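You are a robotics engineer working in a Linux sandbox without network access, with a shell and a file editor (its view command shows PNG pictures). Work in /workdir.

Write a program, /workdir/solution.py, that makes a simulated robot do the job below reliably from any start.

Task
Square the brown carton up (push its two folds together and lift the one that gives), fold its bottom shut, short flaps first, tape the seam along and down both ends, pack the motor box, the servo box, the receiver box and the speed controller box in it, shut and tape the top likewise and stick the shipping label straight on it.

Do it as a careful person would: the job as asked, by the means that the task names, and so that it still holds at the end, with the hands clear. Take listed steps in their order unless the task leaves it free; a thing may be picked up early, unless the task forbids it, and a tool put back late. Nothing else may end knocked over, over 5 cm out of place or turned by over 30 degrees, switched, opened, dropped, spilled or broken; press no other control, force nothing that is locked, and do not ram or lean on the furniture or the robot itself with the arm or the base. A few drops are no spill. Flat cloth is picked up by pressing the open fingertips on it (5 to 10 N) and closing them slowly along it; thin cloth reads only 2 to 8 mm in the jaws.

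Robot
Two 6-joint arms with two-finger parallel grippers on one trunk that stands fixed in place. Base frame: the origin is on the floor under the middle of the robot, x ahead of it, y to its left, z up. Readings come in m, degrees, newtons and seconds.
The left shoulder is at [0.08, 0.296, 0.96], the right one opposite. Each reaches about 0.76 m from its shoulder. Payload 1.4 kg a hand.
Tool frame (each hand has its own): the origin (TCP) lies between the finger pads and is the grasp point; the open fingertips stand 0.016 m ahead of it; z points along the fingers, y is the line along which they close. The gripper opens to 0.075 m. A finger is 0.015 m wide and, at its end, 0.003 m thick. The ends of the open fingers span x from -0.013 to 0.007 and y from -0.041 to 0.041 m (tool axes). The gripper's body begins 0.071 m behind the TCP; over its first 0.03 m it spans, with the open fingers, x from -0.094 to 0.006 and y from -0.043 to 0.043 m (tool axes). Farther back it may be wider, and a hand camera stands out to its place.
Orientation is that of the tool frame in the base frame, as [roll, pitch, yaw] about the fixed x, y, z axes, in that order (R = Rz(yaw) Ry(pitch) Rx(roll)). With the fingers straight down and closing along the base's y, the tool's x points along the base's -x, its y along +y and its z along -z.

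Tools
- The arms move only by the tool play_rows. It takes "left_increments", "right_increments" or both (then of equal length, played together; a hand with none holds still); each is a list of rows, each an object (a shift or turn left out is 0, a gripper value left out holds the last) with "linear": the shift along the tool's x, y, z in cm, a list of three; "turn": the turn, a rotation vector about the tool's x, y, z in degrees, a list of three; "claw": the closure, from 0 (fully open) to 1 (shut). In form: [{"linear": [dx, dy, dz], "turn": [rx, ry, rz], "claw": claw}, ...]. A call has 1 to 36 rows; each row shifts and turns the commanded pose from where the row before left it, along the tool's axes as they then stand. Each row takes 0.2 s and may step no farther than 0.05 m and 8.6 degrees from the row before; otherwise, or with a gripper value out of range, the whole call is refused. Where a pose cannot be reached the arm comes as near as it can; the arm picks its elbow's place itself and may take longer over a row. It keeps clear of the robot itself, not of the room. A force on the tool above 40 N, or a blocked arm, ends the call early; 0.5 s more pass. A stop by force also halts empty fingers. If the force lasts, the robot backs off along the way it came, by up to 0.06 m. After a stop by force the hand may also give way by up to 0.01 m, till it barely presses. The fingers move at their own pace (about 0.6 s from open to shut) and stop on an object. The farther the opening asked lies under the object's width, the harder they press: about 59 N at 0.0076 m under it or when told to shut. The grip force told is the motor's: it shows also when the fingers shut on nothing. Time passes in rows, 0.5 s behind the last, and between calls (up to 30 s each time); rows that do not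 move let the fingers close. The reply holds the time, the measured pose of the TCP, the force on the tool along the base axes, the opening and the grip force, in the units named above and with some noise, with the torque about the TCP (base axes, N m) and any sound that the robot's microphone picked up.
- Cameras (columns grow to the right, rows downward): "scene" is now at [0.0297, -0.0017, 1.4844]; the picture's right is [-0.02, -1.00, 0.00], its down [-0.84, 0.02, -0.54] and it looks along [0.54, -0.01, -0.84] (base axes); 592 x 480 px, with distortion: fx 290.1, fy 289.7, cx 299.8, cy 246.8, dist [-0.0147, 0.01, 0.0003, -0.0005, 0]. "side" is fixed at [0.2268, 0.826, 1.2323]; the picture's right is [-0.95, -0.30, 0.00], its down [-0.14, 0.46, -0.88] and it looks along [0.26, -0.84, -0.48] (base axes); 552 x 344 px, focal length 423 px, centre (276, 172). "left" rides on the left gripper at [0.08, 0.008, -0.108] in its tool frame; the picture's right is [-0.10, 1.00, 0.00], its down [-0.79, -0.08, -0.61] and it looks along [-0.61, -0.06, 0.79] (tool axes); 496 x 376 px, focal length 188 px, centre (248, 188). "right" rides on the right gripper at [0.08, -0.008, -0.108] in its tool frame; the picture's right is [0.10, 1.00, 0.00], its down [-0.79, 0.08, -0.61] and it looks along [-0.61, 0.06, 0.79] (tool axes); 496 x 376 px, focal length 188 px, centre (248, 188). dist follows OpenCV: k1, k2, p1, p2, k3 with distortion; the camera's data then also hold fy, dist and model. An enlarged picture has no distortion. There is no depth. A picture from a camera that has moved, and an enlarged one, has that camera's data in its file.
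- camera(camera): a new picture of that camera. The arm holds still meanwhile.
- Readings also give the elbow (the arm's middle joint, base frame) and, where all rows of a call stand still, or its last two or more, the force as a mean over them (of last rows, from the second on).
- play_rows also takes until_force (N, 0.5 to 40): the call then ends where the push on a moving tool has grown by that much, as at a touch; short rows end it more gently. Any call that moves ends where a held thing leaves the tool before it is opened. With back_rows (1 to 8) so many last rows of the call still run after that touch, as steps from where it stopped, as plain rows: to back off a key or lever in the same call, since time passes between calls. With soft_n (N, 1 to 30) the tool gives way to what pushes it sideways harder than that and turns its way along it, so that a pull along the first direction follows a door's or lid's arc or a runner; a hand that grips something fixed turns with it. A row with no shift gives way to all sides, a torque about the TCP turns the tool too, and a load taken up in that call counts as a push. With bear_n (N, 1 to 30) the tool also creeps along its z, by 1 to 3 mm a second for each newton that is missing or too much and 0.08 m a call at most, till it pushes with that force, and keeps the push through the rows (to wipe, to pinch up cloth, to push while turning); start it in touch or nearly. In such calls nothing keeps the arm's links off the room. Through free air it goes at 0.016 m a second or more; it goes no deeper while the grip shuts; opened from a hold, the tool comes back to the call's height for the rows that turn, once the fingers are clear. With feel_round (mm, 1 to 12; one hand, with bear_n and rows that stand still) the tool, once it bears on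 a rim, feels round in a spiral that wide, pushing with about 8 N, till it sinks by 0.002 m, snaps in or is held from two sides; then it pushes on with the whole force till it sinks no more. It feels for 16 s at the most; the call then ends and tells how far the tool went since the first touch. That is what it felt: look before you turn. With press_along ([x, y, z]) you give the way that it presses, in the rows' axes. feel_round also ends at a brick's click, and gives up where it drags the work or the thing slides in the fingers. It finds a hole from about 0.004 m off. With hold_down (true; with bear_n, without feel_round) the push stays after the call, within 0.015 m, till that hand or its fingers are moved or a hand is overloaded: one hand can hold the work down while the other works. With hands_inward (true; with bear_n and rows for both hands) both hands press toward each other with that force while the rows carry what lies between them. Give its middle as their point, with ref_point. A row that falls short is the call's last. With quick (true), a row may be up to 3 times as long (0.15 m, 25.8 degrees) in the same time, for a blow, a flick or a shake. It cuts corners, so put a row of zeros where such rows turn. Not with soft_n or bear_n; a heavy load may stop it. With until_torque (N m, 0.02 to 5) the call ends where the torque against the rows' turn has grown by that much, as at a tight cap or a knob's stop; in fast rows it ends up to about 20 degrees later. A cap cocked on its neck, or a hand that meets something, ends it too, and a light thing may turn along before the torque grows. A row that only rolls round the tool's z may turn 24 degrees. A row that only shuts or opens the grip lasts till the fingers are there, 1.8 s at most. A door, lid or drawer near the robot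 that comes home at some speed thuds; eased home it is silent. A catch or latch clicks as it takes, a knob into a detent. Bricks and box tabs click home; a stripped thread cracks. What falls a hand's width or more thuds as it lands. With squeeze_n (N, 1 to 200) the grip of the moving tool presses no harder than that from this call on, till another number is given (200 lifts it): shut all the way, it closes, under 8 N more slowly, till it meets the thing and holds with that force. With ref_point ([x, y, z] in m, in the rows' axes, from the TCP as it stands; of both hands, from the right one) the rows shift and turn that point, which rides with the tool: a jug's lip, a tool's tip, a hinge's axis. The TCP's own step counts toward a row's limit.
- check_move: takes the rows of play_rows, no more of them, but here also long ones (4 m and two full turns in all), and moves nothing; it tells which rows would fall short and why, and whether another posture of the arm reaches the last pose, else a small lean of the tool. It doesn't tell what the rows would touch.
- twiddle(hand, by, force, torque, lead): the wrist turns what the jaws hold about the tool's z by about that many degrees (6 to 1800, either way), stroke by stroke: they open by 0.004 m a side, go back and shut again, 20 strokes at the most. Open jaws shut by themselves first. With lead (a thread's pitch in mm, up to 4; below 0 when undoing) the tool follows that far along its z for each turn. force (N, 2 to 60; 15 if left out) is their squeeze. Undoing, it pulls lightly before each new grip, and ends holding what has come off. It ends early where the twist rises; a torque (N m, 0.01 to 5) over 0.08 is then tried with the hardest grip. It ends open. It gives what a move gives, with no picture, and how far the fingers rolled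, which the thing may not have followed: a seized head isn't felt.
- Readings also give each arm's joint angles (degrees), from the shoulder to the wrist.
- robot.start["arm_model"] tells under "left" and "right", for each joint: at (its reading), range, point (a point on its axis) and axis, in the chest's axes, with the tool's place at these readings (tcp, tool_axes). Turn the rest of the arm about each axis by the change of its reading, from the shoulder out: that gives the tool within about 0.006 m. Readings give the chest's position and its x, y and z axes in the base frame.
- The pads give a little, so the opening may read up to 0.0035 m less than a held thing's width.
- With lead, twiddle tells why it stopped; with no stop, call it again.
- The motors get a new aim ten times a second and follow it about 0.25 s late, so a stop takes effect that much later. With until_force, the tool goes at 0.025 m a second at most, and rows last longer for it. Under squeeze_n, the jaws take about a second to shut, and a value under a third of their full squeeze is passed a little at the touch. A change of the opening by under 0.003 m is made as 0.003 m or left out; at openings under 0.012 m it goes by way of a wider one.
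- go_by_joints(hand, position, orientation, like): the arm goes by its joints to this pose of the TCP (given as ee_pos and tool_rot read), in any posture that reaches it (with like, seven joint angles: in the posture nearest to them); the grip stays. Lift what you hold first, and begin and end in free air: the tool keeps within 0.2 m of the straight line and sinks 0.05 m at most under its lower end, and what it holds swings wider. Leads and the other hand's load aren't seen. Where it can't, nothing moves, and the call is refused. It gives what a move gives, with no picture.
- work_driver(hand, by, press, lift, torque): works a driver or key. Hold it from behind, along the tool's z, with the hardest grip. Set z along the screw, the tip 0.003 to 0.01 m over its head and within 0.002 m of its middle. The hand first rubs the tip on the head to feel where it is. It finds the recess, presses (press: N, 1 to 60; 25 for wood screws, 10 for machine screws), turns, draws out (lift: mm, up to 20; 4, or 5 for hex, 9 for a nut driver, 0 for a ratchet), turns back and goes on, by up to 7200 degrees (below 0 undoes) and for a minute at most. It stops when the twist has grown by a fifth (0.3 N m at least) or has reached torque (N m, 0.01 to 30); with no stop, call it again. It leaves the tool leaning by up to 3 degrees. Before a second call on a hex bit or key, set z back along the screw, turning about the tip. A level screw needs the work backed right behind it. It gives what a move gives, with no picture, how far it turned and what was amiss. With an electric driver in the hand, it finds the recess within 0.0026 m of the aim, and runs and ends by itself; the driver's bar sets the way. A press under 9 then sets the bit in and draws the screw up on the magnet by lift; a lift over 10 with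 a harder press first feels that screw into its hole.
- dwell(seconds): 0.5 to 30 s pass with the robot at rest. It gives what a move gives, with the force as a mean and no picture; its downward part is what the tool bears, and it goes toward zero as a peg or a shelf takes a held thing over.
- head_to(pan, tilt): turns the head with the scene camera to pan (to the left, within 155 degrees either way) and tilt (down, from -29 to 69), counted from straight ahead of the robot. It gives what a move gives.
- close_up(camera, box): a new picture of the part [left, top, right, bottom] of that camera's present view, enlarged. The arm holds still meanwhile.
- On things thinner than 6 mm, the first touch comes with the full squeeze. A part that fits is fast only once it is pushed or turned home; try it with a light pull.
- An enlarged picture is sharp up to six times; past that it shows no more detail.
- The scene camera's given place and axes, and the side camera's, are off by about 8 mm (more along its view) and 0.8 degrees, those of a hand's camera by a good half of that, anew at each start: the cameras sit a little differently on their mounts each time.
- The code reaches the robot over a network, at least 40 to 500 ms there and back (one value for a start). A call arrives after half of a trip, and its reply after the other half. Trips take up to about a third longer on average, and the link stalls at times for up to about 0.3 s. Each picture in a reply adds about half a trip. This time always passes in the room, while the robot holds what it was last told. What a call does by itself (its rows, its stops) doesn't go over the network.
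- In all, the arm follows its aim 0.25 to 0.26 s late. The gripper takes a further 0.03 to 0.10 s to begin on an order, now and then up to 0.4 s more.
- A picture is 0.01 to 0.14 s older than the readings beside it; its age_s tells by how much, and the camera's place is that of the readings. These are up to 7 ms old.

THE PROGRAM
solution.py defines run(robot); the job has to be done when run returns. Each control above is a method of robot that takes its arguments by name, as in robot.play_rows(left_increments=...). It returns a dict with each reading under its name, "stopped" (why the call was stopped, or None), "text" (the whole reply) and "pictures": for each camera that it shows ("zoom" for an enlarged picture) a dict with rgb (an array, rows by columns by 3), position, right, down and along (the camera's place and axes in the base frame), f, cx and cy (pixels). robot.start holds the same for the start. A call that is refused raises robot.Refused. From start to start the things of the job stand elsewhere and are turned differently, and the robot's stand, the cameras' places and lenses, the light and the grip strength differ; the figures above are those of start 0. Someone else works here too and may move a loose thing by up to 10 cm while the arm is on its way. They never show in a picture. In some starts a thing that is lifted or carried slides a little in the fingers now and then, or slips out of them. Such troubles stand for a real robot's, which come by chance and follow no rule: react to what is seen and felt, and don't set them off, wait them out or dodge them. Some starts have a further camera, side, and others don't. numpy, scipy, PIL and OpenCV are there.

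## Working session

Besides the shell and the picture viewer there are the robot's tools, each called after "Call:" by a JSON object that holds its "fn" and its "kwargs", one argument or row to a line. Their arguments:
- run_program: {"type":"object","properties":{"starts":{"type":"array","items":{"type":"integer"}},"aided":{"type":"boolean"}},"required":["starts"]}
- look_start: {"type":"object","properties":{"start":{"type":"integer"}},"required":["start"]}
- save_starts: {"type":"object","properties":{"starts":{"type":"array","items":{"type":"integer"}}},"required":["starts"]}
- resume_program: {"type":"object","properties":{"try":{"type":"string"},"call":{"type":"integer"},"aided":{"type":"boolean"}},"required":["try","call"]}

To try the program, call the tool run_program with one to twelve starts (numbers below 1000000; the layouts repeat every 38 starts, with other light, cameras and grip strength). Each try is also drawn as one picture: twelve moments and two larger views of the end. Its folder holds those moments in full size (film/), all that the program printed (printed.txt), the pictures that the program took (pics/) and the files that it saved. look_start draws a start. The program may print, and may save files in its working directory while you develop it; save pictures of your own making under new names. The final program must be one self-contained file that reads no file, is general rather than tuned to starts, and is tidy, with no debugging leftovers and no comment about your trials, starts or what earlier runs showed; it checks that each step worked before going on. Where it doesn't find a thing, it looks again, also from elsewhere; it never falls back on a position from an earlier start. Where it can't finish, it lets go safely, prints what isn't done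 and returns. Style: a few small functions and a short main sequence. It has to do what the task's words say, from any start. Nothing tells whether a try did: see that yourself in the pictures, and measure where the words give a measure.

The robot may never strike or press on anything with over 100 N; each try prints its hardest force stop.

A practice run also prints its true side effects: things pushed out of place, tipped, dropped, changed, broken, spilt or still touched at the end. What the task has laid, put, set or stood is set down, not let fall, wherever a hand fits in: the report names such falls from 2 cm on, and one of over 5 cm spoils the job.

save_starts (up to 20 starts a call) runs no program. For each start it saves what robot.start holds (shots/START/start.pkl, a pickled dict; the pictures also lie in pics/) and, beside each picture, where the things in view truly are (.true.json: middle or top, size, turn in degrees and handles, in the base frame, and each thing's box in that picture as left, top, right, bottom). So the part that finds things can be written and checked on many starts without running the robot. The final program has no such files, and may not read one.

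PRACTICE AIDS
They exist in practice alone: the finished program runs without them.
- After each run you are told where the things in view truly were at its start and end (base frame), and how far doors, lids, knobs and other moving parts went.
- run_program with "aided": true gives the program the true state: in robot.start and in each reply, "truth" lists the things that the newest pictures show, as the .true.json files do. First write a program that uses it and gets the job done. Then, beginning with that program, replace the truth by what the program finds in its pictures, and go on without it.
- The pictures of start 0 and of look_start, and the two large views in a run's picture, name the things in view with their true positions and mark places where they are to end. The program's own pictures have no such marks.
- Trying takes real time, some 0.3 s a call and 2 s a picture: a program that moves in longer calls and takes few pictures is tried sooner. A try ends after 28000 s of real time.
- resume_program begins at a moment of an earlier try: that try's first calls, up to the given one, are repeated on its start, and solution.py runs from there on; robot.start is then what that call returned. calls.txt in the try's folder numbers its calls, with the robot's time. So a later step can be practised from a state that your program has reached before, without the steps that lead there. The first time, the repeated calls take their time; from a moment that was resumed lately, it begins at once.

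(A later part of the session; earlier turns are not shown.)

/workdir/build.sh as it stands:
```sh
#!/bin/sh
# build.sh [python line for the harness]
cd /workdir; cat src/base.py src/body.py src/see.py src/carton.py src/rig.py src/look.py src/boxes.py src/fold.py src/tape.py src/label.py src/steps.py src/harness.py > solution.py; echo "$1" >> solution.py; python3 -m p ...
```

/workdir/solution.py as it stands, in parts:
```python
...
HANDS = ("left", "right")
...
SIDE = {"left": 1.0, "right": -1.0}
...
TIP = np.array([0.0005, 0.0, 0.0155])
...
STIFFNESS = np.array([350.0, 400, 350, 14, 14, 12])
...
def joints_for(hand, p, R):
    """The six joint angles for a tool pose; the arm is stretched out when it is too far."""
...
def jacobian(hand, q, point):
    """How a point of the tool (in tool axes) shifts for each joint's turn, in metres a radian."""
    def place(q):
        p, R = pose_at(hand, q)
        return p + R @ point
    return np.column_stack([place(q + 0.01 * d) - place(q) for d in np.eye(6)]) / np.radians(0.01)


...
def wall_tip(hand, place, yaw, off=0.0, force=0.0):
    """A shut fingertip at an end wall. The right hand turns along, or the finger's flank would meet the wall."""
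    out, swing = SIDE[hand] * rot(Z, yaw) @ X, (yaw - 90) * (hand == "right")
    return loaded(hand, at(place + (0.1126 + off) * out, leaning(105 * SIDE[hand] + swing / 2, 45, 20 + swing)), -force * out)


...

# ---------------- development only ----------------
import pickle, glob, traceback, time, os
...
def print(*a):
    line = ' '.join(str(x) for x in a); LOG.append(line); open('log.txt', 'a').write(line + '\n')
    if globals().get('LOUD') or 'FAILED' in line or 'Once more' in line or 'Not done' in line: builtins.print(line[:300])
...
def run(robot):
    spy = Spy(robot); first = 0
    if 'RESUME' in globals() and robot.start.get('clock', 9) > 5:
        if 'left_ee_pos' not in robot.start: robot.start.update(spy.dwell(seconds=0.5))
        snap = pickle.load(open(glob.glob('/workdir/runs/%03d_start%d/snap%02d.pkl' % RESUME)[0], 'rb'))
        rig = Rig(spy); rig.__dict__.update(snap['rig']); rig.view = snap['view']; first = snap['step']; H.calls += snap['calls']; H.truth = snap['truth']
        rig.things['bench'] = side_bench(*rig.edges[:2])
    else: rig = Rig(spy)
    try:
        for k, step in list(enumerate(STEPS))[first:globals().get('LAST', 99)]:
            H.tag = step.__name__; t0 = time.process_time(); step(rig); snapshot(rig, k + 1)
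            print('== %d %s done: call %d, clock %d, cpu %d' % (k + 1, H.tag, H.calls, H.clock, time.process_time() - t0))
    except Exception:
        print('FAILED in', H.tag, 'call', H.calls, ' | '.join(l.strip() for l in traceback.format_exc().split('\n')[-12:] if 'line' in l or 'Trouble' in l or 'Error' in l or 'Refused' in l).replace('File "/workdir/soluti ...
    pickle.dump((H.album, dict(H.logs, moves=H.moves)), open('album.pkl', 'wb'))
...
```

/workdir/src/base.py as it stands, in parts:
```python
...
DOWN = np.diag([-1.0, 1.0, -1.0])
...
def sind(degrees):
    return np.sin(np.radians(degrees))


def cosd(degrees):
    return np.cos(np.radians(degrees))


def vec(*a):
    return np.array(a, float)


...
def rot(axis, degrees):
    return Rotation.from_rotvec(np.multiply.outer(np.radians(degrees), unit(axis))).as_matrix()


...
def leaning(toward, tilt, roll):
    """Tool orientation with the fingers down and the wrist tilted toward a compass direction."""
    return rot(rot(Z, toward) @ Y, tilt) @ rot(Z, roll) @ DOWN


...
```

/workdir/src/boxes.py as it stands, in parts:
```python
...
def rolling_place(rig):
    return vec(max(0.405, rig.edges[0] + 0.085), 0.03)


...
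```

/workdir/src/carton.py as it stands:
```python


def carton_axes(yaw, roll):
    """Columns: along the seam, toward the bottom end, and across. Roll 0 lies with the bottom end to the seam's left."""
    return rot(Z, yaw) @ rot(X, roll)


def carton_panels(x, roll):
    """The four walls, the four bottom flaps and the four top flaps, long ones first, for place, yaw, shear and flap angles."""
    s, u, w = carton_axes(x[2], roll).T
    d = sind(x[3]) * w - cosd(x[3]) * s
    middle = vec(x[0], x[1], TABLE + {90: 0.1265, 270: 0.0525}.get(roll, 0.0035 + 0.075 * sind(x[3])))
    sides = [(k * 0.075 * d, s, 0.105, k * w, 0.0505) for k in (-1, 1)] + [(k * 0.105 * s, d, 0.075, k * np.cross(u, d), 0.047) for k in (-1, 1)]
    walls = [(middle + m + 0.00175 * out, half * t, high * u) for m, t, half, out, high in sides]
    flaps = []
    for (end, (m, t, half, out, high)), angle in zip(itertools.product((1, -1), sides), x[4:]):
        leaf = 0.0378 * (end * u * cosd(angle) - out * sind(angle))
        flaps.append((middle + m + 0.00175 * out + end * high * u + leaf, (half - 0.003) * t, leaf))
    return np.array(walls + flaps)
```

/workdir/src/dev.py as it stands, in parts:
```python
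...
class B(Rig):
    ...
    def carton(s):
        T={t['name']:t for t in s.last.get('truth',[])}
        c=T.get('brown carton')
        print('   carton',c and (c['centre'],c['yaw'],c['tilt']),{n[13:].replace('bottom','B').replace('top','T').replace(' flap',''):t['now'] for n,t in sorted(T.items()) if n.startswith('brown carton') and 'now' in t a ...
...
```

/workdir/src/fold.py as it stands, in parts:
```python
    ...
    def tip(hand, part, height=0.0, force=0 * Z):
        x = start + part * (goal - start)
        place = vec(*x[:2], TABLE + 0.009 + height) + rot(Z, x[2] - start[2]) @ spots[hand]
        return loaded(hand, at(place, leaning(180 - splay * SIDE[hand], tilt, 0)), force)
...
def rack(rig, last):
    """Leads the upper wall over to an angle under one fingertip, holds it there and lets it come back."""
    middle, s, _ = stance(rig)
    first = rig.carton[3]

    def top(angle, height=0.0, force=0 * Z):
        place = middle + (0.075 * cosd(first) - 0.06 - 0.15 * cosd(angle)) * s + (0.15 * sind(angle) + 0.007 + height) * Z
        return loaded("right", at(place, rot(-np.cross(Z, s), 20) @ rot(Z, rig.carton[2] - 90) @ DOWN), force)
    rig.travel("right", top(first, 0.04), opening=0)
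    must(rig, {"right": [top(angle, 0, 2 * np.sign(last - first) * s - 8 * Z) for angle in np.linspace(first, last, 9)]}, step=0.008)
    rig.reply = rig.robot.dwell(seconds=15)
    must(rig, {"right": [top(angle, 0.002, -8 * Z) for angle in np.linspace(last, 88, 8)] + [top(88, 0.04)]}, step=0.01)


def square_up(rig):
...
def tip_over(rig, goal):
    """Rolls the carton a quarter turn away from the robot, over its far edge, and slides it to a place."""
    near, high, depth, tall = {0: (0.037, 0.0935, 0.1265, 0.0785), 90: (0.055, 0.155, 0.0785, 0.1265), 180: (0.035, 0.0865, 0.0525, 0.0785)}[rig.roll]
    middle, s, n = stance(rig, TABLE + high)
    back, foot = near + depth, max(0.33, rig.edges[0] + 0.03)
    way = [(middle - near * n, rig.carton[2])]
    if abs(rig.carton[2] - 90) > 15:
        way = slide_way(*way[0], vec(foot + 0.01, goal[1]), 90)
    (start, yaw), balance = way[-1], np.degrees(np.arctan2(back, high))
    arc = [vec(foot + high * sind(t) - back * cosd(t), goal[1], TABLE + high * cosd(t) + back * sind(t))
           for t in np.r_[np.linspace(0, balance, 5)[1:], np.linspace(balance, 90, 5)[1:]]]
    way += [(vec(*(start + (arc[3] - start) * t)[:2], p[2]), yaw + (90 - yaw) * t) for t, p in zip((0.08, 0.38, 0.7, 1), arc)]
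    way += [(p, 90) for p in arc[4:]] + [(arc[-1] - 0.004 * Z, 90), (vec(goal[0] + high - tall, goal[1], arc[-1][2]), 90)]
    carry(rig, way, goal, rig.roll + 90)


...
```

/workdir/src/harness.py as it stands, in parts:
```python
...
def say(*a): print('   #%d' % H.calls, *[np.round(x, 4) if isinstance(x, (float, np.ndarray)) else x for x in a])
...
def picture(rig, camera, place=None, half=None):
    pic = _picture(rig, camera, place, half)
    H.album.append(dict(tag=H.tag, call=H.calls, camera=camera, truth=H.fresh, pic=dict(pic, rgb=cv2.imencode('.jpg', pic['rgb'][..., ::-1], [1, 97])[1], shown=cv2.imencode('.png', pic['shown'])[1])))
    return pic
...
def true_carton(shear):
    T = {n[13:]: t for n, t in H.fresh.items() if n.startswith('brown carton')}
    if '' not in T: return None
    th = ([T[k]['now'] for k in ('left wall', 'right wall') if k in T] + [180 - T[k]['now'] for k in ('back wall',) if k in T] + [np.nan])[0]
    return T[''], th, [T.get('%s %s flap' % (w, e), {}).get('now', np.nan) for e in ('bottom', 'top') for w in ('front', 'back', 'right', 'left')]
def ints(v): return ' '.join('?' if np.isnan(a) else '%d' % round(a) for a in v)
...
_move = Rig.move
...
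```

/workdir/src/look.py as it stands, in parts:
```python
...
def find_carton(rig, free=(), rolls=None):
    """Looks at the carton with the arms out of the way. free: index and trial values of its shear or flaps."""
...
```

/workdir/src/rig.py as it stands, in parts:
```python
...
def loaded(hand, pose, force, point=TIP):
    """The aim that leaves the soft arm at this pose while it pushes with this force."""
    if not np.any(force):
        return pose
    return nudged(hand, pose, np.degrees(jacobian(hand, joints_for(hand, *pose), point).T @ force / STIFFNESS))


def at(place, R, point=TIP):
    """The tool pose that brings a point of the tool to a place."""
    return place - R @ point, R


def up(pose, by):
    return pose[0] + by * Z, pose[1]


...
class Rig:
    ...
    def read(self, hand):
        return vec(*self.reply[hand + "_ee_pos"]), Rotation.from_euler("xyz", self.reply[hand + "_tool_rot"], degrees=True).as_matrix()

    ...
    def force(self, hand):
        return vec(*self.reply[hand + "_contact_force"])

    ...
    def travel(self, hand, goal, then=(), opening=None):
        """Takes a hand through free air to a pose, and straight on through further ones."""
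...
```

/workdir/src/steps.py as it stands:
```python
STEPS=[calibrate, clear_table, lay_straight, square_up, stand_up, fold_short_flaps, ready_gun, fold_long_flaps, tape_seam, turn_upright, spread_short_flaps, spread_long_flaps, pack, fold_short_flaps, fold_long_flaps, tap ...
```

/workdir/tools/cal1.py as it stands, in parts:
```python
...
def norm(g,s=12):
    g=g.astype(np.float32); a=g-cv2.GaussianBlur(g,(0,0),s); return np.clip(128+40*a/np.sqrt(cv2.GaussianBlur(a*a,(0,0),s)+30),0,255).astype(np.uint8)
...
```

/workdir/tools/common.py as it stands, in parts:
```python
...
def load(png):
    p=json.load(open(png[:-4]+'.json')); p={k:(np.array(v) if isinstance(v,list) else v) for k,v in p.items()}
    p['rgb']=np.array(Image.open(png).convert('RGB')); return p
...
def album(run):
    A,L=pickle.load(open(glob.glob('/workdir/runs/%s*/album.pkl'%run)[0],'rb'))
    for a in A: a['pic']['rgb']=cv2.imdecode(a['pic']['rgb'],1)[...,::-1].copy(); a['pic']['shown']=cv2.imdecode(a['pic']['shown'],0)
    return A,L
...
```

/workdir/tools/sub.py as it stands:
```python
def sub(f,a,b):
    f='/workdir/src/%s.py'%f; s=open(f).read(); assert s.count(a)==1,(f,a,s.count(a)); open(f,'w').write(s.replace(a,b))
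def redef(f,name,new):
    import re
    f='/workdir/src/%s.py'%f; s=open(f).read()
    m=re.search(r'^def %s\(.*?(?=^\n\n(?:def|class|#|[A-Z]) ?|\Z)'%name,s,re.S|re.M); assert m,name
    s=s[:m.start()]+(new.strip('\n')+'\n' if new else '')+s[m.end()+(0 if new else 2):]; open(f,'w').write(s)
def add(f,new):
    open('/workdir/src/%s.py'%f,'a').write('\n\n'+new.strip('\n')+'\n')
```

Call:
{"fn": "resume_program", "kwargs": {
  "try": "100_start1",
  "call": 297,
  "aided": true
}}

```text
start 1: the program ran to its end; ended at 849 s after 47 calls; force stops 0; side effects: none; picture: runs/104_start1/film.png
truly, at the start (base frame, m): brown carton middle [0.482, 0.095, 0.722], turned -60.0 degrees; motor box middle [0.394, -0.186, 0.739], turned 21.0 degrees; brown carton inside top [0.443, 0.072, 0.798], turned -60.0 degrees; servo box middle [0.595, -0.183, 0.735], turned 65.0 degrees; receiver box middle [0.707, -0.149, 0.732], turned 125.0 degrees; speed controller box middle [0.504, -0.313, 0.734], turned 29.0 degrees; shipping label middle [0.672, 0.355, 0.795], turned -110.0 degrees; hexacopter third motor middle [0.562, -0.719, 1.048], turned to -0.0 degrees (shut 0.0, open 360.0); red tape gun middle [0.561, 0.572, 0.749], turned 22.0 degrees
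truly, at the end (base frame, m): brown carton middle [0.356, 0.032, 0.846], turned -91.0 degrees; motor box middle [0.385, -0.337, 0.739], turned -6.0 degrees; brown carton inside top [0.433, 0.03, 0.891], turned -91.0 degrees; servo box middle [0.612, -0.187, 0.735], turned 65.0 degrees; receiver box middle [0.707, -0.149, 0.732], turned 125.0 degrees; speed controller box middle [0.401, -0.409, 0.734], turned 12.0 degrees; shipping label middle [0.672, 0.355, 0.795], turned -110.0 degrees
truly, parts that move: hexacopter third motor turns from 0 (shut) to 360 (open) degrees: -0 at the start, -0 to -0 on the way, -0 at the end; brown carton back wall turns from 90 (shut) to 0 (open) degrees: 87.5 at the start, 66.1 to 114.8 on the way, 89 at the end; brown carton back bottom flap turns from 90 (shut) to 0 (open) degrees: 0 at the start, 0 to 0 on the way, 0 at the end; brown carton back top flap turns from 90 (shut) to 0 (open) degrees: 0 at the start, 0 to 1 on the way, 1 at the end; brown carton right wall turns from 90 (shut) to 0 (open) degrees: 92.5 at the start, 65.2 to 113.9 on the way, 91 at the end; brown carton right bottom flap turns from 90 (shut) to 0 (open) degrees: 0 at the start, 0 to 145.2 on the way, 88.1 at the end; brown carton right top flap turns from 90 (shut) to 0 (open) degrees: 0 at the start, 0 to 0 on the way, 0 at the end; brown carton left wall turns from 90 (shut) to 0 (open) degrees: 92.5 at the start, 65.2 to 113.9 on the way, 91 at the end
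   #298 carton r0 428 87 93 92 |  s0.15 err -1 2 0 0 ?
   #302 carton r0 430 51 93 66 |  s0.14 err 0 -1 0 0 ?
   #303 carton r0 430 51 93 66 |  s0.14 err 0 -1 0 0 ?
   #304 carton r0 430 51 93 66 |  s0.14 err -1 -1 0 0 ?
   #310 carton r0 428 80 93 88 |  s0.16 err -1 -1 0 0 ?
   #319 carton r0 407 26 93 86 |  s0.03 err -38 2 -124 -1 ?
   #320 carton r90 521 34 93 90 |  s0.12 err -1 1 1 -1 ?
   #321 carton r90 521 34 94 90 |  s0.13 err -1 0 1 0 ?
   #330 carton r90 434 31 91 96 |  s0.10 err 1 0 1 0 ?
   #331 carton r90 433 32 90 98 | 0 6 s0.11 err 0 1 1 -1 ?
   #343 carton r90 434 33 89 90 | 90 87 s0.13 err 1 3 1 0 ?
   #344 carton r90 434 33 89 90 |  s0.13 err 1 2 1 0 ?
== 5 trial done: call 344, clock 842, cpu 56
```

```bash
cd /workdir; cat > /tmp/t.py <<'E'
RESUME=(100,1,4); LOUD=1
def trial(rig):
    find_carton(rig)
    global must
    def must(rig, ways, **k):
        n=len(ways['left']); cuts=[0,3,4,5,7,9,n] if n>6 else [0,n]
        for i,j in zip(cuts,cuts[1:]):
            _move(rig,{h:w[i:j] for h,w in ways.items()},**k)
            rig.picture('scene',vec(0.42,0.06,0.8),0.25); t=true_carton(90)
            if t:
                a=t[0].get('tilt') or 0; c=vec(*t[0]['centre']); u=vec(-cosd(a),0,sind(a)); w=vec(sind(a),0,cosd(a))
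                say(j,*[x for h in ways for x in (h[0],ints(1000*rig.tip(h)-(0,0,720)),'F',ints(rig.force(h)),'on',ints(1000*vec((rig.tip(h)-c)@u,(rig.tip(h)-c)@w)))], round(t[1]),ints(1000*c),a)
    tip_over(rig,rolling_place(rig))
STEPS[4]=trial; LAST=5
E
./build.sh "$(cat /tmp/t.py)"
```

```text
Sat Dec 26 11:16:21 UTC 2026
```

Call:
{"fn": "resume_program", "kwargs": {
  "try": "100_start1",
  "call": 297,
  "aided": true
}}

```text
start 1: the program ran to its end; ended at 645 s after 20 calls; force stops 0; side effects: none; picture: runs/105_start1/film.png
truly, at the start (base frame, m): brown carton middle [0.482, 0.095, 0.722], turned -60.0 degrees; motor box middle [0.394, -0.186, 0.739], turned 21.0 degrees; brown carton inside top [0.443, 0.072, 0.798], turned -60.0 degrees; servo box middle [0.595, -0.183, 0.735], turned 65.0 degrees; receiver box middle [0.707, -0.149, 0.732], turned 125.0 degrees; speed controller box middle [0.504, -0.313, 0.734], turned 29.0 degrees; shipping label middle [0.672, 0.355, 0.795], turned -110.0 degrees; hexacopter third motor middle [0.562, -0.719, 1.048], turned to -0.0 degrees (shut 0.0, open 360.0); red tape gun middle [0.561, 0.572, 0.749], turned 22.0 degrees
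truly, at the end (base frame, m): brown carton middle [0.361, 0.024, 0.846], turned -91.0 degrees; motor box middle [0.385, -0.337, 0.739], turned -6.0 degrees; brown carton inside top [0.438, 0.022, 0.891], turned -91.0 degrees; servo box middle [0.612, -0.187, 0.735], turned 65.0 degrees; receiver box middle [0.707, -0.149, 0.732], turned 125.0 degrees; speed controller box middle [0.401, -0.409, 0.734], turned 12.0 degrees; shipping label middle [0.672, 0.355, 0.795], turned -110.0 degrees; brown carton left bottom flap middle [0.44, 0.136, 0.931], turned to -0.0 degrees (shut 90.0, open 0.0); brown carton right bottom flap middle [0.435, -0.078, 0.931], turned to 0.0 degrees (shut 90.0, open 0.0); brown carton left wall middle [0.44, 0.136, 0.846], turned to 95.4 degrees (shut 90.0, open 0.0); brown carton right wall middle [0.436, -0.078, 0.846], turned to 95.4 degrees (shut 90.0, open 0.0); brown carton left top flap middle [0.44, 0.136, 0.762], turned to -0.0 degrees (shut 90.0, open 0.0); brown carton right top flap middle [0.435, -0.078, 0.762], turned to 0.0 degrees (shut 90.0, open 0.0); brown carton back bottom flap middle [0.514, 0.035, 0.935], turned to 0.0 degrees (shut 90.0, open 0.0); brown carton front bottom flap middle [0.361, 0.024, 0.935], turned to 0.2 degrees (shut 90.0, open 0.0); brown carton back wall middle [0.514, 0.035, 0.846], turned to 84.6 degrees (shut 90.0, open 0.0)
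truly, parts that move: hexacopter third motor turns from 0 (shut) to 360 (open) degrees: -0 at the start, -0 to -0 on the way, -0 at the end; brown carton right wall turns from 90 (shut) to 0 (open) degrees: 92.5 at the start, 92.4 to 97.8 on the way, 95.4 at the end; brown carton right bottom flap turns from 90 (shut) to 0 (open) degrees: 0 at the start, 0 to 0 on the way, 0 at the end; brown carton right top flap turns from 90 (shut) to 0 (open) degrees: 0 at the start, 0 to 0 on the way, 0 at the end; brown carton back wall turns from 90 (shut) to 0 (open) degrees: 87.5 at the start, 82.2 to 87.7 on the way, 84.6 at the end; brown carton back bottom flap turns from 90 (shut) to 0 (open) degrees: 0 at the start, 0 to 0 on the way, 0 at the end; brown carton front bottom flap turns from 90 (shut) to 0 (open) degrees: 0.2 at the start, 0.2 to 0.2 on the way, 0.2 at the end; brown carton back top flap turns from 90 (shut) to 0 (open) degrees: 0 at the start, 0 to 0 on the way, 0 at the end
   #298 carton r0 428 87 93 92 |  s0.15 err -1 2 0 0 ?
   #303 3 l 381 194 98 F -6 4 0 on 48 95 r 399 -22 98 F -2 -6 -1 on 30 95 92 429 83 723 0
   #305 1 l 380 190 137 F 5 6 -4 on 47 94 r 399 -26 137 F 0 -6 -2 on 29 99 92 403 76 754 14
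   #307 3 l 374 139 193 F 4 7 -1 on 40 96 r 382 -78 193 F 5 -4 -1 on 35 101 92 330 19 819 48
   #309 4 l 398 138 193 F -5 4 -1 on 39 94 r 406 -79 192 F -4 -6 0 on 34 100 92 342 18 828 56
   #311 5 l 422 137 189 F -7 5 1 on 37 94 r 429 -79 186 F -7 -5 -2 on 31 99 94 355 17 834 63
   #313 7 l 469 137 169 F -5 3 1 on 30 89 r 476 -77 170 F -5 -6 0 on 30 96 96 386 17 844 80
   #315 9 l 442 138 168 F 6 5 -1 on 30 88 r 451 -77 168 F 8 -4 0 on 29 97 98 359 15 846 82
   #317 11 l 447 169 173 F 1 -1 -4 on 47 86 r 449 -109 173 F -4 0 -1 on 47 88 95 361 24 846 90
== 5 trial done: call 317, clock 644, cpu 2
```

```bash
cd /workdir; python3 - <<'E'
exec(open('/workdir/tools/sub.py').read())
sub('fold','''    way += [(vec(*(start + (arc[3] - start) * t)[:2], p[2]), yaw + (90 - yaw) * t) for t, p in zip((0.08, 0.38, 0.7, 1), arc)]
    way += [(p, 90) for p in arc[4:]] + [(arc[-1] - 0.004 * Z, 90), (vec(goal[0] + high - tall, goal[1], arc[-1][2]), 90)]
''','''    way += [(vec(*(start + (arc[3] - start) * t)[:2], p[2] + 0.008 * t), yaw + (90 - yaw) * t) for t, p in zip((0.08, 0.38, 0.7, 1), arc)]
    # the edge may have stayed behind, so the arc runs out wide
    way += [(p + 0.009 * k * X, 90) for k, p in enumerate(arc[4:])] + [(arc[-1] + vec(0.03, 0, -0.005), 90), (vec(goal[0] + high - tall, goal[1], arc[-1][2] - 0.002), 90)]
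''')
E
sed -i 's/cuts=\[0,3,4,5,7,9,n\]/cuts=[0,3,8,9,n]/' /tmp/t.py; ./build.sh "$(cat /tmp/t.py)"
```

```text
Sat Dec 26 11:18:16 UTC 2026
```

Call:
{"fn": "resume_program", "kwargs": {
  "try": "100_start1",
  "call": 297,
  "aided": true
}}

```text
start 1: the program ran to its end; ended at 643 s after 16 calls; force stops 0; side effects: none; picture: runs/106_start1/film.png
truly, at the start (base frame, m): brown carton middle [0.482, 0.095, 0.722], turned -60.0 degrees; motor box middle [0.394, -0.186, 0.739], turned 21.0 degrees; brown carton inside top [0.443, 0.072, 0.798], turned -60.0 degrees; servo box middle [0.595, -0.183, 0.735], turned 65.0 degrees; receiver box middle [0.707, -0.149, 0.732], turned 125.0 degrees; speed controller box middle [0.504, -0.313, 0.734], turned 29.0 degrees; shipping label middle [0.672, 0.355, 0.795], turned -110.0 degrees; hexacopter third motor middle [0.562, -0.719, 1.048], turned to -0.0 degrees (shut 0.0, open 360.0); red tape gun middle [0.561, 0.572, 0.749], turned 22.0 degrees
truly, at the end (base frame, m): brown carton middle [0.423, 0.092, 0.722], turned -90.0 degrees; motor box middle [0.385, -0.337, 0.739], turned -6.0 degrees; servo box middle [0.612, -0.187, 0.735], turned 65.0 degrees; receiver box middle [0.707, -0.149, 0.732], turned 125.0 degrees; speed controller box middle [0.401, -0.409, 0.734], turned 12.0 degrees; shipping label middle [0.672, 0.355, 0.795], turned -110.0 degrees; brown carton left wall middle [0.423, 0.187, 0.798], turned to 81.5 degrees (shut 90.0, open 0.0); brown carton back wall middle [0.423, 0.069, 0.874], turned to 98.5 degrees (shut 90.0, open 0.0); brown carton left top flap middle [0.508, 0.187, 0.798], turned to -0.0 degrees (shut 90.0, open 0.0); brown carton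 back top flap middle [0.512, 0.069, 0.874], turned to 0.0 degrees (shut 90.0, open 0.0); brown carton right wall middle [0.423, -0.026, 0.798], turned to 81.5 degrees (shut 90.0, open 0.0); brown carton left bottom flap middle [0.338, 0.188, 0.798], turned to -0.0 degrees (shut 90.0, open 0.0); brown carton right top flap middle [0.508, -0.027, 0.797], turned to 0.0 degrees (shut 90.0, open 0.0); brown carton back bottom flap middle [0.334, 0.07, 0.874], turned to 0.0 degrees (shut 90.0, open 0.0); brown carton right bottom flap middle [0.338, -0.026, 0.797], turned to 0.0 degrees (shut 90.0, open 0.0); brown carton front top flap middle [0.512, 0.091, 0.722], turned to 0.6 degrees (shut 90.0, open 0.0)
truly, parts that move: hexacopter third motor turns from 0 (shut) to 360 (open) degrees: -0 at the start, -0 to -0 on the way, -0 at the end; brown carton right wall turns from 90 (shut) to 0 (open) degrees: 92.5 at the start, 81.5 to 92.5 on the way, 81.5 at the end; brown carton right bottom flap turns from 90 (shut) to 0 (open) degrees: 0 at the start, 0 to 0 on the way, 0 at the end; brown carton right top flap turns from 90 (shut) to 0 (open) degrees: 0 at the start, 0 to 0 on the way, 0 at the end; brown carton back wall turns from 90 (shut) to 0 (open) degrees: 87.5 at the start, 87.5 to 98.5 on the way, 98.5 at the end; brown carton back bottom flap turns from 90 (shut) to 0 (open) degrees: 0 at the start, 0 to 0 on the way, 0 at the end; brown carton front bottom flap turns from 90 (shut) to 0 (open) degrees: 0.2 at the start, 0.2 to 0.2 on the way, 0.2 at the end; brown carton back top flap turns from 90 (shut) to 0 (open) degrees: 0 at the start, 0 to 0 on the way, 0 at the end
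   #298 carton r0 428 87 93 92 |  s0.15 err -1 2 0 0 ?
   #303 3 l 381 194 98 F -2 4 1 on 48 95 r 400 -22 99 F 4 -3 -1 on 29 96 92 429 83 723 0
   #305 1 l 380 190 137 F 1 6 -3 on 47 96 r 398 -27 136 F 0 -4 -2 on 29 99 91 404 77 753 13
   #307 3 l 374 132 207 F 2 0 -1 on 49 205 r 379 -69 207 F 6 2 -1 on 44 205 82 423 92 722 0
   #309 8 l 496 130 170 F -4 -1 0 on -73 168 r 499 -66 171 F -4 1 1 on -76 169 82 423 92 722 0
   #311 9 l 442 132 173 F 4 0 -1 on -19 171 r 447 -67 173 F 6 0 -1 on -24 171 82 423 92 722 0
   #313 11 l 447 169 170 F -1 0 -2 on -24 168 r 450 -109 171 F 0 1 -4 on -27 169 82 423 92 722 0
== 5 trial done: call 313, clock 642, cpu 2
```

```bash
cd /workdir; for d in runs/09[01]_start* runs/08[5-9]_start*; do [ -f $d/log.txt ] && grep -q "== 4" $d/log.txt && echo "$d $(sed -n '/== 4/,/== 6/p' $d/log.txt | grep 'carton r' | awk '{printf "%s %s,%s,%s,%s; ", $3,$4,$5,$6,$7}')"; done; grep -n "pinch\|15" runs/090_start9/solution.py | grep -n "tips(" | head
```

```text
40:1298:        must(rig, short_tips(rig, *[(*step, 0.006) for step in over]), step=0.015)
42:1311:        must(rig, {hand: inside[hand] + way for hand, way in short_tips(rig, *[step for step in steps if step[0] < least + 10]).items()}, step=0.015)
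```

```bash
cd /workdir; ls runs/090_start9; grep -n -A14 "^def carry" runs/090_start9/solution.py | cut -c1-170; for d in runs/09[01]_start* runs/08[3-9]_start*; do grep -q "== 4" $d/printed.txt && echo "$d $(sed -n '/== 4/,/== 6/p' $d/printed.txt | grep 'carton r' | awk '{printf "%s %s,%s,%s,%s; ", $3,$4,$5,$6,$7}')"; done
```

```text
album.pkl
calls.txt
film
film.png
pics
printed.txt
snap01.pkl
snap02.pkl
snap03.pkl
snap04.pkl
solution.py
1207:def carry(rig, way, goal, roll):
1208-    """Takes the carton by its end walls between two fingertips, on which it can turn, and leads them through places and yaws."""
1209-    come_to_carton(rig, {hand: up(wall_tip(hand, *way[0], 0.03), 0.02) for hand in HANDS})
1210-    must(rig, {hand: [wall_tip(hand, *way[0], 0.012), wall_tip(hand, *way[0]), wall_tip(hand, *way[0], 0, 15)] for hand in HANDS}, step=0.006)
1211-    expect(rig, goal, way[-1][1], roll)
1212-    must(rig, {hand: [wall_tip(hand, *step, 0, 15) for step in way[1:]] + [wall_tip(hand, *way[-1]), up(wall_tip(hand, *way[-1], 0.025), 0.01)] for hand in HANDS}, s
1213-
1214-
1215-def slide_way(start, yaw, goal, goal_yaw):
1216-    return [(start + (vec(*goal[:2], start[2]) - start) * t, yaw + (goal_yaw - yaw) * t) for t in np.linspace(0, 1, 7)]
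1217-
1218-
1219-def move_carton(rig, goal, yaw, slack=0.012, twist=4):
1220-    """Slides and turns the standing carton to a place."""
1221-    def there():
runs/090_start15 r0 366,102,87,88; r90 413,30,94,86; r90 413,30,94,86; r90 413,30,94,86; r90 413,30,97,88; 
runs/090_start22 r0 419,132,89,88; r90 408,29,96,84; r90 408,29,96,84; r90 408,29,96,84; r90 408,30,101,88; 
runs/090_start32 r0 430,117,91,86; r90 431,25,94,86; r90 431,25,94,86; r90 431,25,94,86; r90 431,25,97,88; 
runs/090_start9 r0 402,91,91,92; r0 375,32,83,94; r0 359,4,72,94; r0 429,-20,87,100; r0 430,4,87,80; 
runs/091_start0 
```

```bash
cd /workdir; sed -n '/== 4/,$p' runs/090_start9/printed.txt | cut -c1-150 | head -12; cat > /tmp/a.py <<'E'
exec(open('/workdir/tools/common.py').read())
A,L=pickle.load(open('/workdir/runs/090_start9/album.pkl','rb'))
I=lambda v:' '.join('%d'%round(a) for a in v)
for c,tag,d in L['moves']:
    if tag=='stand_up' and len(d)==2: print(c,*['%s aim %s got %s F %s |'%(h[0],I(1000*(w[0]+w[1]@TIP)),I(1000*(p[0]+p[1]@TIP-w[0]-w[1]@TIP)),I(F)) for h,(w,p,F,g) in d.items()])
E
python3 /tmp/a.py; grep -n -A16 "^def tip_over" runs/090_start9/solution.py | grep near | head -2 | cut -c1-200; grep -n -A5 "^def wall_tip" runs/090_start9/solution.py | cut -c1-200
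```

```text
== 4 square_up done: call 256, clock 513, cpu 19
   #257 carton r0 402 91 91 92 |  s0.13 err -1 1 0 0 ?
   #265 carton r0 375 32 83 94 |  s0.13
   #274 carton r0 359 4 72 94 |  s0.11 err 0 -3 0 -1 ?
   #282 carton r0 429 -20 87 100 |  s0.06 err 32 -256 0 16 ? flaps ? -1 ? -1 ? ? ? ?
   #283 carton r0 430 4 87 80 |  s0.05 err 35 -206 0 16 ? flaps ? -1 ? -1 ? ? ? ?
FAILED in stand_up call 283 File "solution.py", line 1254, in stand_up | File "solution.py", line 1250, in roll_to | File "solution.py", line 912, in 
261 l aim 357 183 834 got 2 17 -15 F -1 9 0 | r aim 368 5 837 got 2 -18 -13 F 6 -8 -3 |
262 l aim 420 168 894 got 1 1 1 F 0 -1 -2 | r aim 420 -108 894 got 2 0 2 F -4 0 -1 |
269 l aim 341 129 833 got 5 14 -14 F 1 7 -2 | r aim 333 -52 837 got -1 -11 -6 F -5 -8 0 |
270 l aim 420 168 894 got 1 1 0 F 0 0 -2 | r aim 420 -108 894 got 0 0 3 F 4 0 -1 |
278 l aim 338 104 831 got 12 14 -11 F 4 11 2 | r aim 306 -70 840 got -13 -17 -27 F -1 -11 -4 |
279 l aim 420 168 894 got 0 1 0 F -2 -1 1 | r aim 420 -108 894 got -2 1 -5 F 3 1 -1 |
1232-    near, high, depth, tall = {0: (0.037, 0.0935, 0.1265, 0.0785), 90: (0.055, 0.155, 0.0785, 0.1265), 180: (0.035, 0.0865, 0.0525, 0.0785)}[rig.roll]
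1234-    back, foot = near + depth, max(0.33, rig.edges[0] + 0.03)
1201:def wall_tip(hand, place, yaw, off=0.0, force=0.0):
1202-    """A shut fingertip at an end wall. The right hand turns along, or the finger's flank would meet the wall."""
1203-    out, swing = SIDE[hand] * rot(Z, yaw) @ X, (yaw - 90) * (hand == "right")
1204-    return loaded(hand, at(place + (0.1126 + off) * out, leaning(105 * SIDE[hand] + swing / 2, 45, 20 + swing)), -force * out)
1205-
1206-
```

```bash
cd /workdir; cat > /tmp/a.py <<'E'
src=open('/workdir/solution.py').read(); exec(src[:src.index('# ---------------- development only')])
np.set_printoptions(precision=0,suppress=True,linewidth=200)
pts={'tip':[(x,y,0.015) for x in (-0.0048,0.0058) for y in (-0.0025,0.0025)],'f-10':[(x,y,-0.01) for x in (-0.0267,0.006) for y in (-0.007,0.007)],'f-55':[(x,y,-0.055) for x in (-0.062,0.006) for y in (-0.012,0.012)],'body':[(x,y,-0.071) for x in (-0.094,0.006) for y in (-0.043,0.043)],'cam':[(0.088,y,-0.118) for y in (-0.02,0.02)]}
for hand in HANDS:
    p,R=wall_tip(hand,vec(0.39,0.08,0.81),90)
    for k,v in pts.items():
        w=p+np.array(v)@R.T-(0.39,0.08,0.81); w[:,1]=w[:,1]*SIDE[hand]-0.1085
        print(hand,k,(1000*w[w[:,1].argmin()]))
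    for x,z in ((0.39,0.81),(0.38,0.91),(0.5,0.88)):
        q=joints_for(hand,*wall_tip(hand,vec(x,0.04,z),90)); J=jacobian(hand,q,TIP); C=J@np.diag(1/STIFFNESS)@J.T
        print(q,1000*C[1]*10,'mm per 10N', (J.T@Y*1000))
E
python3 /tmp/a.py
```

```text
left tip [-4.  1.  2.]
left f-10 [-8. 15. 23.]
left f-55 [-15.  43.  59.]
left body [-10.  33.  92.]
left cam [-102.   54.  114.]
[  2.  29. 122.  13.  47.  28.] [  4.  14. -12.] mm per 10N [-330.    4.   10.    5.  119.  -29.]
[  2.  13. 116.  35.  47.  28.] [  4.  14. -12.] mm per 10N [-320.    1.    8.    5.  119.  -29.]
[ 1. 40. 83. 41. 47. 27.] [  4.  16. -12.] mm per 10N [-440.    2.    6.    4.  119.  -29.]
right tip [4. 2. 4.]
right f-10 [17. 12. 33.]
right f-55 [38. 33. 82.]
right body [ 51.  16. 124.]
right cam [-111.   97.   70.]
[ 18.  26. 121.   4.  54.   8.] [ 0. 18. 13.] mm per 10N [ 330.  -47. -121.  -66. -119.   32.]
[ 19.  12. 114.  25.  54.   8.] [-0. 17. 13.] mm per 10N [ 320.  -16.  -99.  -68. -118.   32.]
[14. 39. 81. 34. 52.  3.] [-3. 20. 13.] mm per 10N [ 440.  -19.  -69.  -52. -125.   32.]
```

```bash
cd /workdir; ls runs/106_start1/film; tail -17 runs/106_start1/calls.txt | tr '\n' ';'
```

```text
00_611s.png
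01_611s.png
02_611s.png
03_643s.png
04_643s.png
05_643s.png
06_643s.png
07_643s.png
08_643s.png
09_643s.png
10_643s.png
11_643s.png
297 611.0 s close_up;298 611.5 s close_up;299 619.1 s play_rows;300 622.6 s play_rows;301 623.0 s close_up;302 627.2 s play_rows;303 627.6 s close_up;304 630.4 s play_rows;305 630.8 s close_up;306 633.6 s play_rows;307 634.0 s close_up;308 637.7 s play_rows;309 638.0 s close_up;310 640.1 s play_rows;311 640.4 s close_up;312 642.5 s play_rows;313 642.9 s close_up;
```

View /workdir/runs/106_start1/film.png

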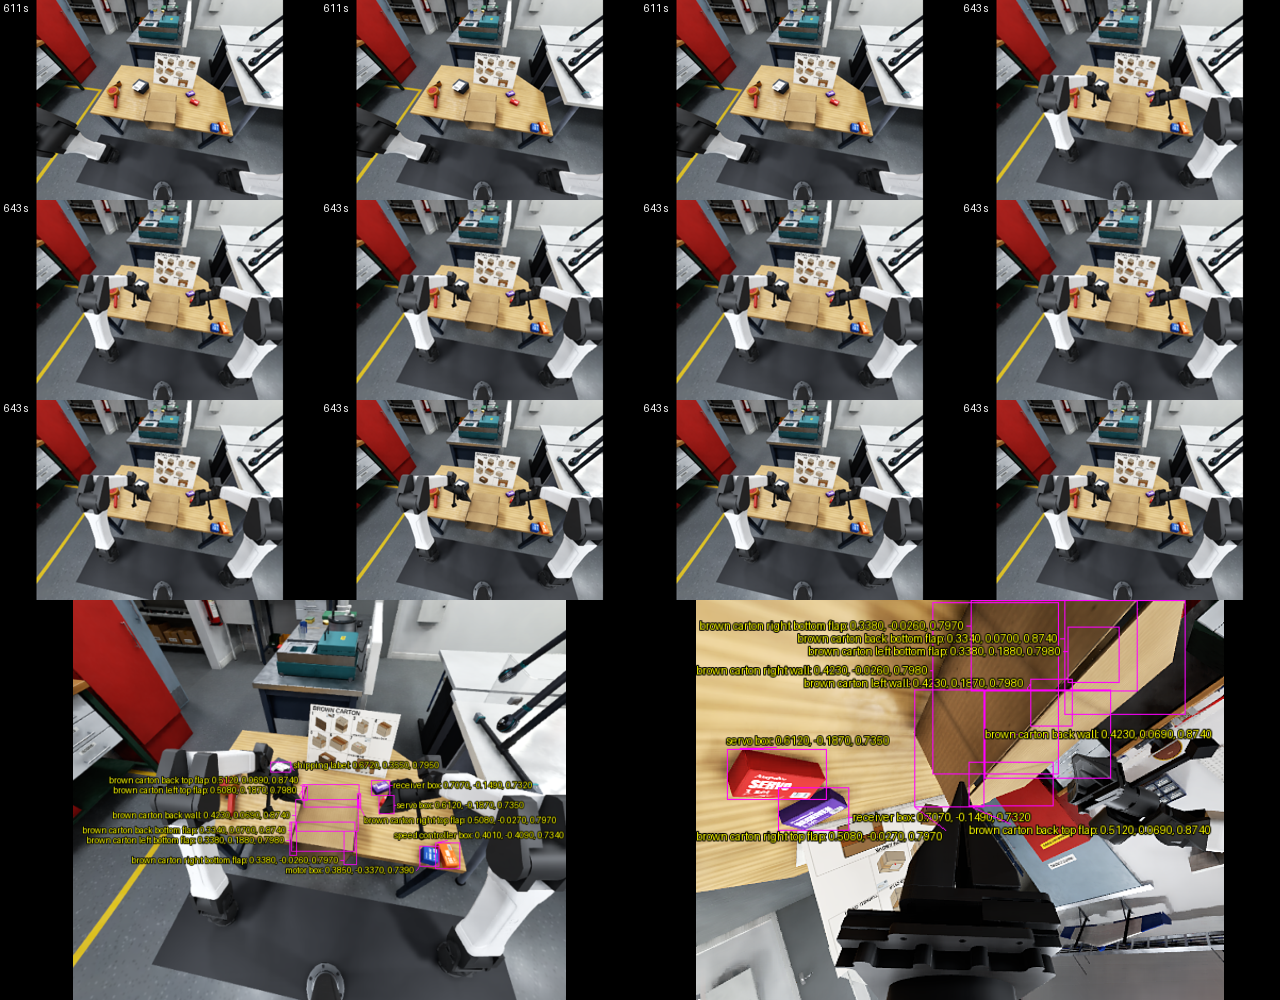

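```bash
cd /workdir; cat > /tmp/t.py <<'E'
RESUME=(100,1,4); LOUD=1
def carry(rig, way, goal, roll):
    def tips(*steps):
        return {hand: [up(wall_tip(hand, *where, off, force), max(off - 0.015, 0)) for where, off, force in steps] for hand in HANDS}
    def show(k):
        rig.picture('scene',vec(0.42,0.06,0.8),0.25); t=true_carton(90)
        if t:
            a=t[0].get('tilt') or 0; c=vec(*t[0]['centre']); G=rot(Z,t[0]['yaw']+90); u=G@vec(-cosd(a),0,sind(a)); w=G@vec(sind(a),0,cosd(a))
            say(pinch,k,'d',round(1000*np.linalg.norm(rig.tip('left')-rig.tip('right'))),*[x for h in HANDS for x in (h[0],'F',ints(rig.force(h)),'on',ints(1000*vec((rig.tip(h)-c)@u,(rig.tip(h)-c)@w)))], 'shear',round(t[1]),'tilt',a)
    for hand in ('right','left'): rig.travel(hand,tips((way[0], 0.032, 0))[hand][0],opening=0)
    must(rig, tips((way[0], 0.012, 0), (way[0], -0.002, 0), (way[0], 0, pinch)), step=0.006)
    must(rig, tips(*[(w, 0, pinch) for w in way[1:4]]), step=0.012); show('up')
    must(rig, tips(*[(w, 0, pinch) for w in way[2::-1]],(way[0],0,0),(way[0],0.03,0)), step=0.012)
def trial(rig):
    global pinch
    for pinch in (9,14,9,14,18,9,14,18):
        find_carton(rig)
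        if rig.carton[3]<83: square_up(rig)
        tip_over(rig,rolling_place(rig))
STEPS[4]=trial; LAST=5
E
./build.sh "$(cat /tmp/t.py)"
```

```text
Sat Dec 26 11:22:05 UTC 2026
```

Call:
{"fn": "resume_program", "kwargs": {
  "try": "100_start1",
  "call": 297,
  "aided": true
}}

```text
start 1: the program ran to its end; ended at 761 s after 32 calls; force stops 0; side effects: none; picture: runs/107_start1/film.png
truly, at the start (base frame, m): brown carton middle [0.482, 0.095, 0.722], turned -60.0 degrees; motor box middle [0.394, -0.186, 0.739], turned 21.0 degrees; brown carton inside top [0.443, 0.072, 0.798], turned -60.0 degrees; servo box middle [0.595, -0.183, 0.735], turned 65.0 degrees; receiver box middle [0.707, -0.149, 0.732], turned 125.0 degrees; speed controller box middle [0.504, -0.313, 0.734], turned 29.0 degrees; shipping label middle [0.672, 0.355, 0.795], turned -110.0 degrees; hexacopter third motor middle [0.562, -0.719, 1.048], turned to -0.0 degrees (shut 0.0, open 360.0); red tape gun middle [0.561, 0.572, 0.749], turned 22.0 degrees
truly, at the end (base frame, m): brown carton middle [0.418, 0.117, 0.722], turned -88.0 degrees; motor box middle [0.385, -0.337, 0.739], turned -6.0 degrees; servo box middle [0.612, -0.187, 0.735], turned 65.0 degrees; receiver box middle [0.707, -0.149, 0.732], turned 125.0 degrees; speed controller box middle [0.401, -0.409, 0.734], turned 12.0 degrees; shipping label middle [0.672, 0.355, 0.795], turned -110.0 degrees
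truly, parts that move: hexacopter third motor turns from 0 (shut) to 360 (open) degrees: -0 at the start, -0 to -0 on the way, -0 at the end; brown carton right wall turns from 90 (shut) to 0 (open) degrees: 92.5 at the start, 40.1 to 92.5 on the way, 57.5 at the end; brown carton right bottom flap turns from 90 (shut) to 0 (open) degrees: 0 at the start, 0 to 0 on the way, 0 at the end; brown carton right top flap turns from 90 (shut) to 0 (open) degrees: 0 at the start, 0 to 0 on the way, -0 at the end; brown carton back wall turns from 90 (shut) to 0 (open) degrees: 87.5 at the start, 87.5 to 139.9 on the way, 122.5 at the end; brown carton back bottom flap turns from 90 (shut) to 0 (open) degrees: 0 at the start, 0 to 0 on the way, 0 at the end; brown carton front bottom flap turns from 90 (shut) to 0 (open) degrees: 0.2 at the start, 0.2 to 0.2 on the way, 0.2 at the end; brown carton back top flap turns from 90 (shut) to 0 (open) degrees: 0 at the start, 0 to 0 on the way, 0 at the end
   #298 carton r0 428 87 93 92 |  s0.15 err -1 2 0 0 ?
   #303 9 up d 202 l F 6 2 -1 on 42 195 r F 6 2 -1 on 42 197 shear 78 tilt 0
   #307 carton r0 419 62 92 66 |  s0.10 err -1 -18 0 0 ?
   #308 carton r0 420 72 92 58 |  s0.16 err -1 0 0 0 ?
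   #314 carton r0 419 77 91 58 |  s0.16 err 0 0 0 -1 ?
Once more, since the right hand cannot reach [0.42 0.11 0.87].
   #317 carton r0 419 77 92 58 |  s0.16 err 0 0 0 0 ?
Once more, since the right hand cannot reach [0.42 0.11 0.87].
   #320 carton r0 419 77 92 58 |  s0.16 err 0 0 0 0 ?
Once more, since the right hand cannot reach [0.42 0.12 0.87].
   #323 carton r0 419 78 92 58 |  s0.16 err 0 1 0 0 ?
Once more, since the right hand cannot reach [0.42 0.13 0.86].
   #326 carton r0 419 78 92 58 |  s0.16 err 0 1 0 0 ?
Once more, since the right hand cannot reach [0.42 0.13 0.86].
   #329 carton r0 419 78 92 58 |  s0.17 err 0 1 0 0 ?
FAILED in trial call 329 File "solution.py", line 1988, in trial | File "solution.py", line 1254, in square_up | File "solution.py", line 946, in persist | raise Trouble(what) | <run_path>.Trouble: the carton does not square up
```

```bash
cd /workdir; python3 - <<'E'
exec(open('/workdir/tools/sub.py').read())
sub('fold','''        place = middle + (0.075 * cosd(first) - 0.06 - 0.15 * cosd(angle)) * s + (0.15 * sind(angle) + 0.007 + height) * Z
        return loaded("right", at(place, rot(-np.cross(Z, s), 20) @ rot(Z, rig.carton[2] - 90) @ DOWN), force)
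    rig.travel("right", top(first, 0.04), opening=0)
    must(rig, {"right": [top(angle, 0, 2''','''        place = middle + (0.075 * cosd(first) + 0.04 - 0.15 * cosd(angle)) * s + (0.15 * sind(angle) + 0.007 + height) * Z
        return loaded("left", at(place, leaning(160, 20, 0)), force)
    rig.travel("left", top(first, 0.04), opening=0)
    must(rig, {"left": [top(angle, 0, 2''')
sub('fold','''must(rig, {"right": [top(angle, 0.002, -8 * Z)''','''must(rig, {"left": [top(angle, 0.002, -8 * Z)''')
s=open('/tmp/t.py').read()
s=s.replace("    must(rig, tips(*[(w, 0, pinch) for w in way[2::-1]]","    if np.linalg.norm(rig.tip('left')-rig.tip('right'))<0.204: return must(rig,tips((way[3],0.04,0)))\n    must(rig, tips(*[(w, 0, pinch) for w in way[2::-1]]").replace("(9,14,9,14,18,9,14,18)","(14,18,14,11,18,14,22,11)")
open('/tmp/t.py','w').write(s)
E
./build.sh "$(cat /tmp/t.py)"
```

```text
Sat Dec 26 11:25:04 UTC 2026
```

Call:
{"fn": "resume_program", "kwargs": {
  "try": "100_start1",
  "call": 297,
  "aided": true
}}

```text
start 1: the program ran to its end; ended at 931 s after 79 calls; force stops 0; side effects: none; picture: runs/108_start1/film.png
truly, at the start (base frame, m): brown carton middle [0.482, 0.095, 0.722], turned -60.0 degrees; motor box middle [0.394, -0.186, 0.739], turned 21.0 degrees; brown carton inside top [0.443, 0.072, 0.798], turned -60.0 degrees; servo box middle [0.595, -0.183, 0.735], turned 65.0 degrees; receiver box middle [0.707, -0.149, 0.732], turned 125.0 degrees; speed controller box middle [0.504, -0.313, 0.734], turned 29.0 degrees; shipping label middle [0.672, 0.355, 0.795], turned -110.0 degrees; hexacopter third motor middle [0.562, -0.719, 1.048], turned to -0.0 degrees (shut 0.0, open 360.0); red tape gun middle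 [0.561, 0.572, 0.749], turned 22.0 degrees
truly, at the end (base frame, m): brown carton middle [0.369, -0.016, 0.722], turned -87.0 degrees; motor box middle [0.385, -0.337, 0.739], turned -6.0 degrees; brown carton inside top [0.325, -0.018, 0.798], turned -87.0 degrees; servo box middle [0.614, -0.188, 0.735], turned 68.0 degrees; receiver box middle [0.707, -0.149, 0.732], turned 125.0 degrees; speed controller box middle [0.401, -0.409, 0.734], turned 12.0 degrees; shipping label middle [0.672, 0.355, 0.795], turned -110.0 degrees; brown carton right wall middle [0.374, -0.119, 0.799], turned to 92.7 degrees (shut 90.0, open 0.0); brown carton right bottom flap middle [0.289, -0.123, 0.798], turned to 0.0 degrees (shut 90.0, open 0.0); brown carton left wall middle [0.364, 0.094, 0.799], turned to 92.7 degrees (shut 90.0, open 0.0); brown carton left bottom flap middle [0.279, 0.091, 0.799], turned to 0.1 degrees (shut 90.0, open 0.0); brown carton right top flap middle [0.459, -0.115, 0.798], turned to -0.0 degrees (shut 90.0, open 0.0); brown carton back wall middle [0.369, -0.009, 0.875], turned to 87.3 degrees (shut 90.0, open 0.0); brown carton left top flap middle [0.449, 0.098, 0.799], turned to 0.0 degrees (shut 90.0, open 0.0); brown carton back bottom flap middle [0.28, -0.013, 0.875], turned to 0.1 degrees (shut 90.0, open 0.0); brown carton back top flap middle [0.458, -0.004, 0.875], turned to 0.1 degrees (shut 90.0, open 0.0)
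truly, parts that move: hexacopter third motor turns from 0 (shut) to 360 (open) degrees: -0 at the start, -0 to -0 on the way, -0 at the end; brown carton right wall turns from 90 (shut) to 0 (open) degrees: 92.5 at the start, 68.4 to 135 on the way, 92.7 at the end; brown carton right bottom flap turns from 90 (shut) to 0 (open) degrees: 0 at the start, 0 to 0 on the way, 0 at the end; brown carton right top flap turns from 90 (shut) to 0 (open) degrees: 0 at the start, 0 to 0 on the way, -0 at the end; brown carton back wall turns from 90 (shut) to 0 (open) degrees: 87.5 at the start, 45 to 111.7 on the way, 87.3 at the end; brown carton back bottom flap turns from 90 (shut) to 0 (open) degrees: 0 at the start, 0 to 0.1 on the way, 0.1 at the end; brown carton front bottom flap turns from 90 (shut) to 0 (open) degrees: 0.2 at the start, 0.1 to 1 on the way, 0.7 at the end; brown carton back top flap turns from 90 (shut) to 0 (open) degrees: 0 at the start, 0 to 0.1 on the way, 0.1 at the end
   #298 carton r0 428 87 93 92 |  s0.15 err -1 2 0 0 ?
   #303 14 up d 215 l F 2 10 -2 on 36 96 r F -1 -8 -1 on 37 97 shear 92 tilt 47
   #307 carton r0 426 81 96 92 |  s0.15 err -1 2 0 0 ?
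   #312 18 up d 213 l F -6 12 -2 on 38 96 r F 0 -11 -4 on 37 97 shear 92 tilt 43
   #316 carton r0 425 81 98 92 |  s0.15 err -1 2 0 0 ?
   #321 14 up d 215 l F -2 10 -3 on 36 96 r F 9 -8 -1 on 38 97 shear 92 tilt 47
   #325 carton r0 406 34 90 98 |  s0.03 err -40 211 0 -3 ? flaps ? ? 0 ? ? ? ? ?
   #326 carton r0 511 51 87 84 |  s0.03 err 65 246 0 -6 ? flaps ? ? 0 ? ? ? ? ?
   #327 carton r0 445 -177 93 96 |  s0.09 err -1 3 0 0 ? flaps ? ? 0 ? ? ? ? ?
   #332 11 up d 195 l F 4 0 -1 on 61 199 r F 6 -2 -1 on 48 198 shear 79 tilt 0
   #336 carton r0 431 -125 86 96 |  s0.12 err -5 -42 0 -1 ?
   #341 18 up d 175 l F 1 -2 -2 on 44 207 r F 5 -1 1 on 39 209 shear 81 tilt 0
   #345 carton r0 415 -84 88 96 |  s0.13 err -3 -38 0 0 ?
   #350 14 up d 186 l F 0 -1 -1 on 37 202 r F 0 0 -2 on 32 203 shear 78 tilt 0
   #354 carton r0 406 -36 88 84 |  s0.12 err -2 -14 0 -1 ?
   #359 22 up d 166 l F 1 -2 -4 on 19 213 r F 1 1 -2 on 20 214 shear 76 tilt 0
   #363 carton r0 387 13 92 76 |  s0.14 err 0 1 0 0 ?
   #364 carton r0 387 13 92 76 |  s0.14 err 0 1 0 0 ?
   #370 carton r0 389 21 92 90 |  s0.15 err 0 3 0 0 ?
   #375 11 up d 217 l F -4 5 -3 on 35 95 r F 1 -7 -3 on 37 94 shear 91 tilt 49
== 5 trial done: call 376, clock 930, cpu 70
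```

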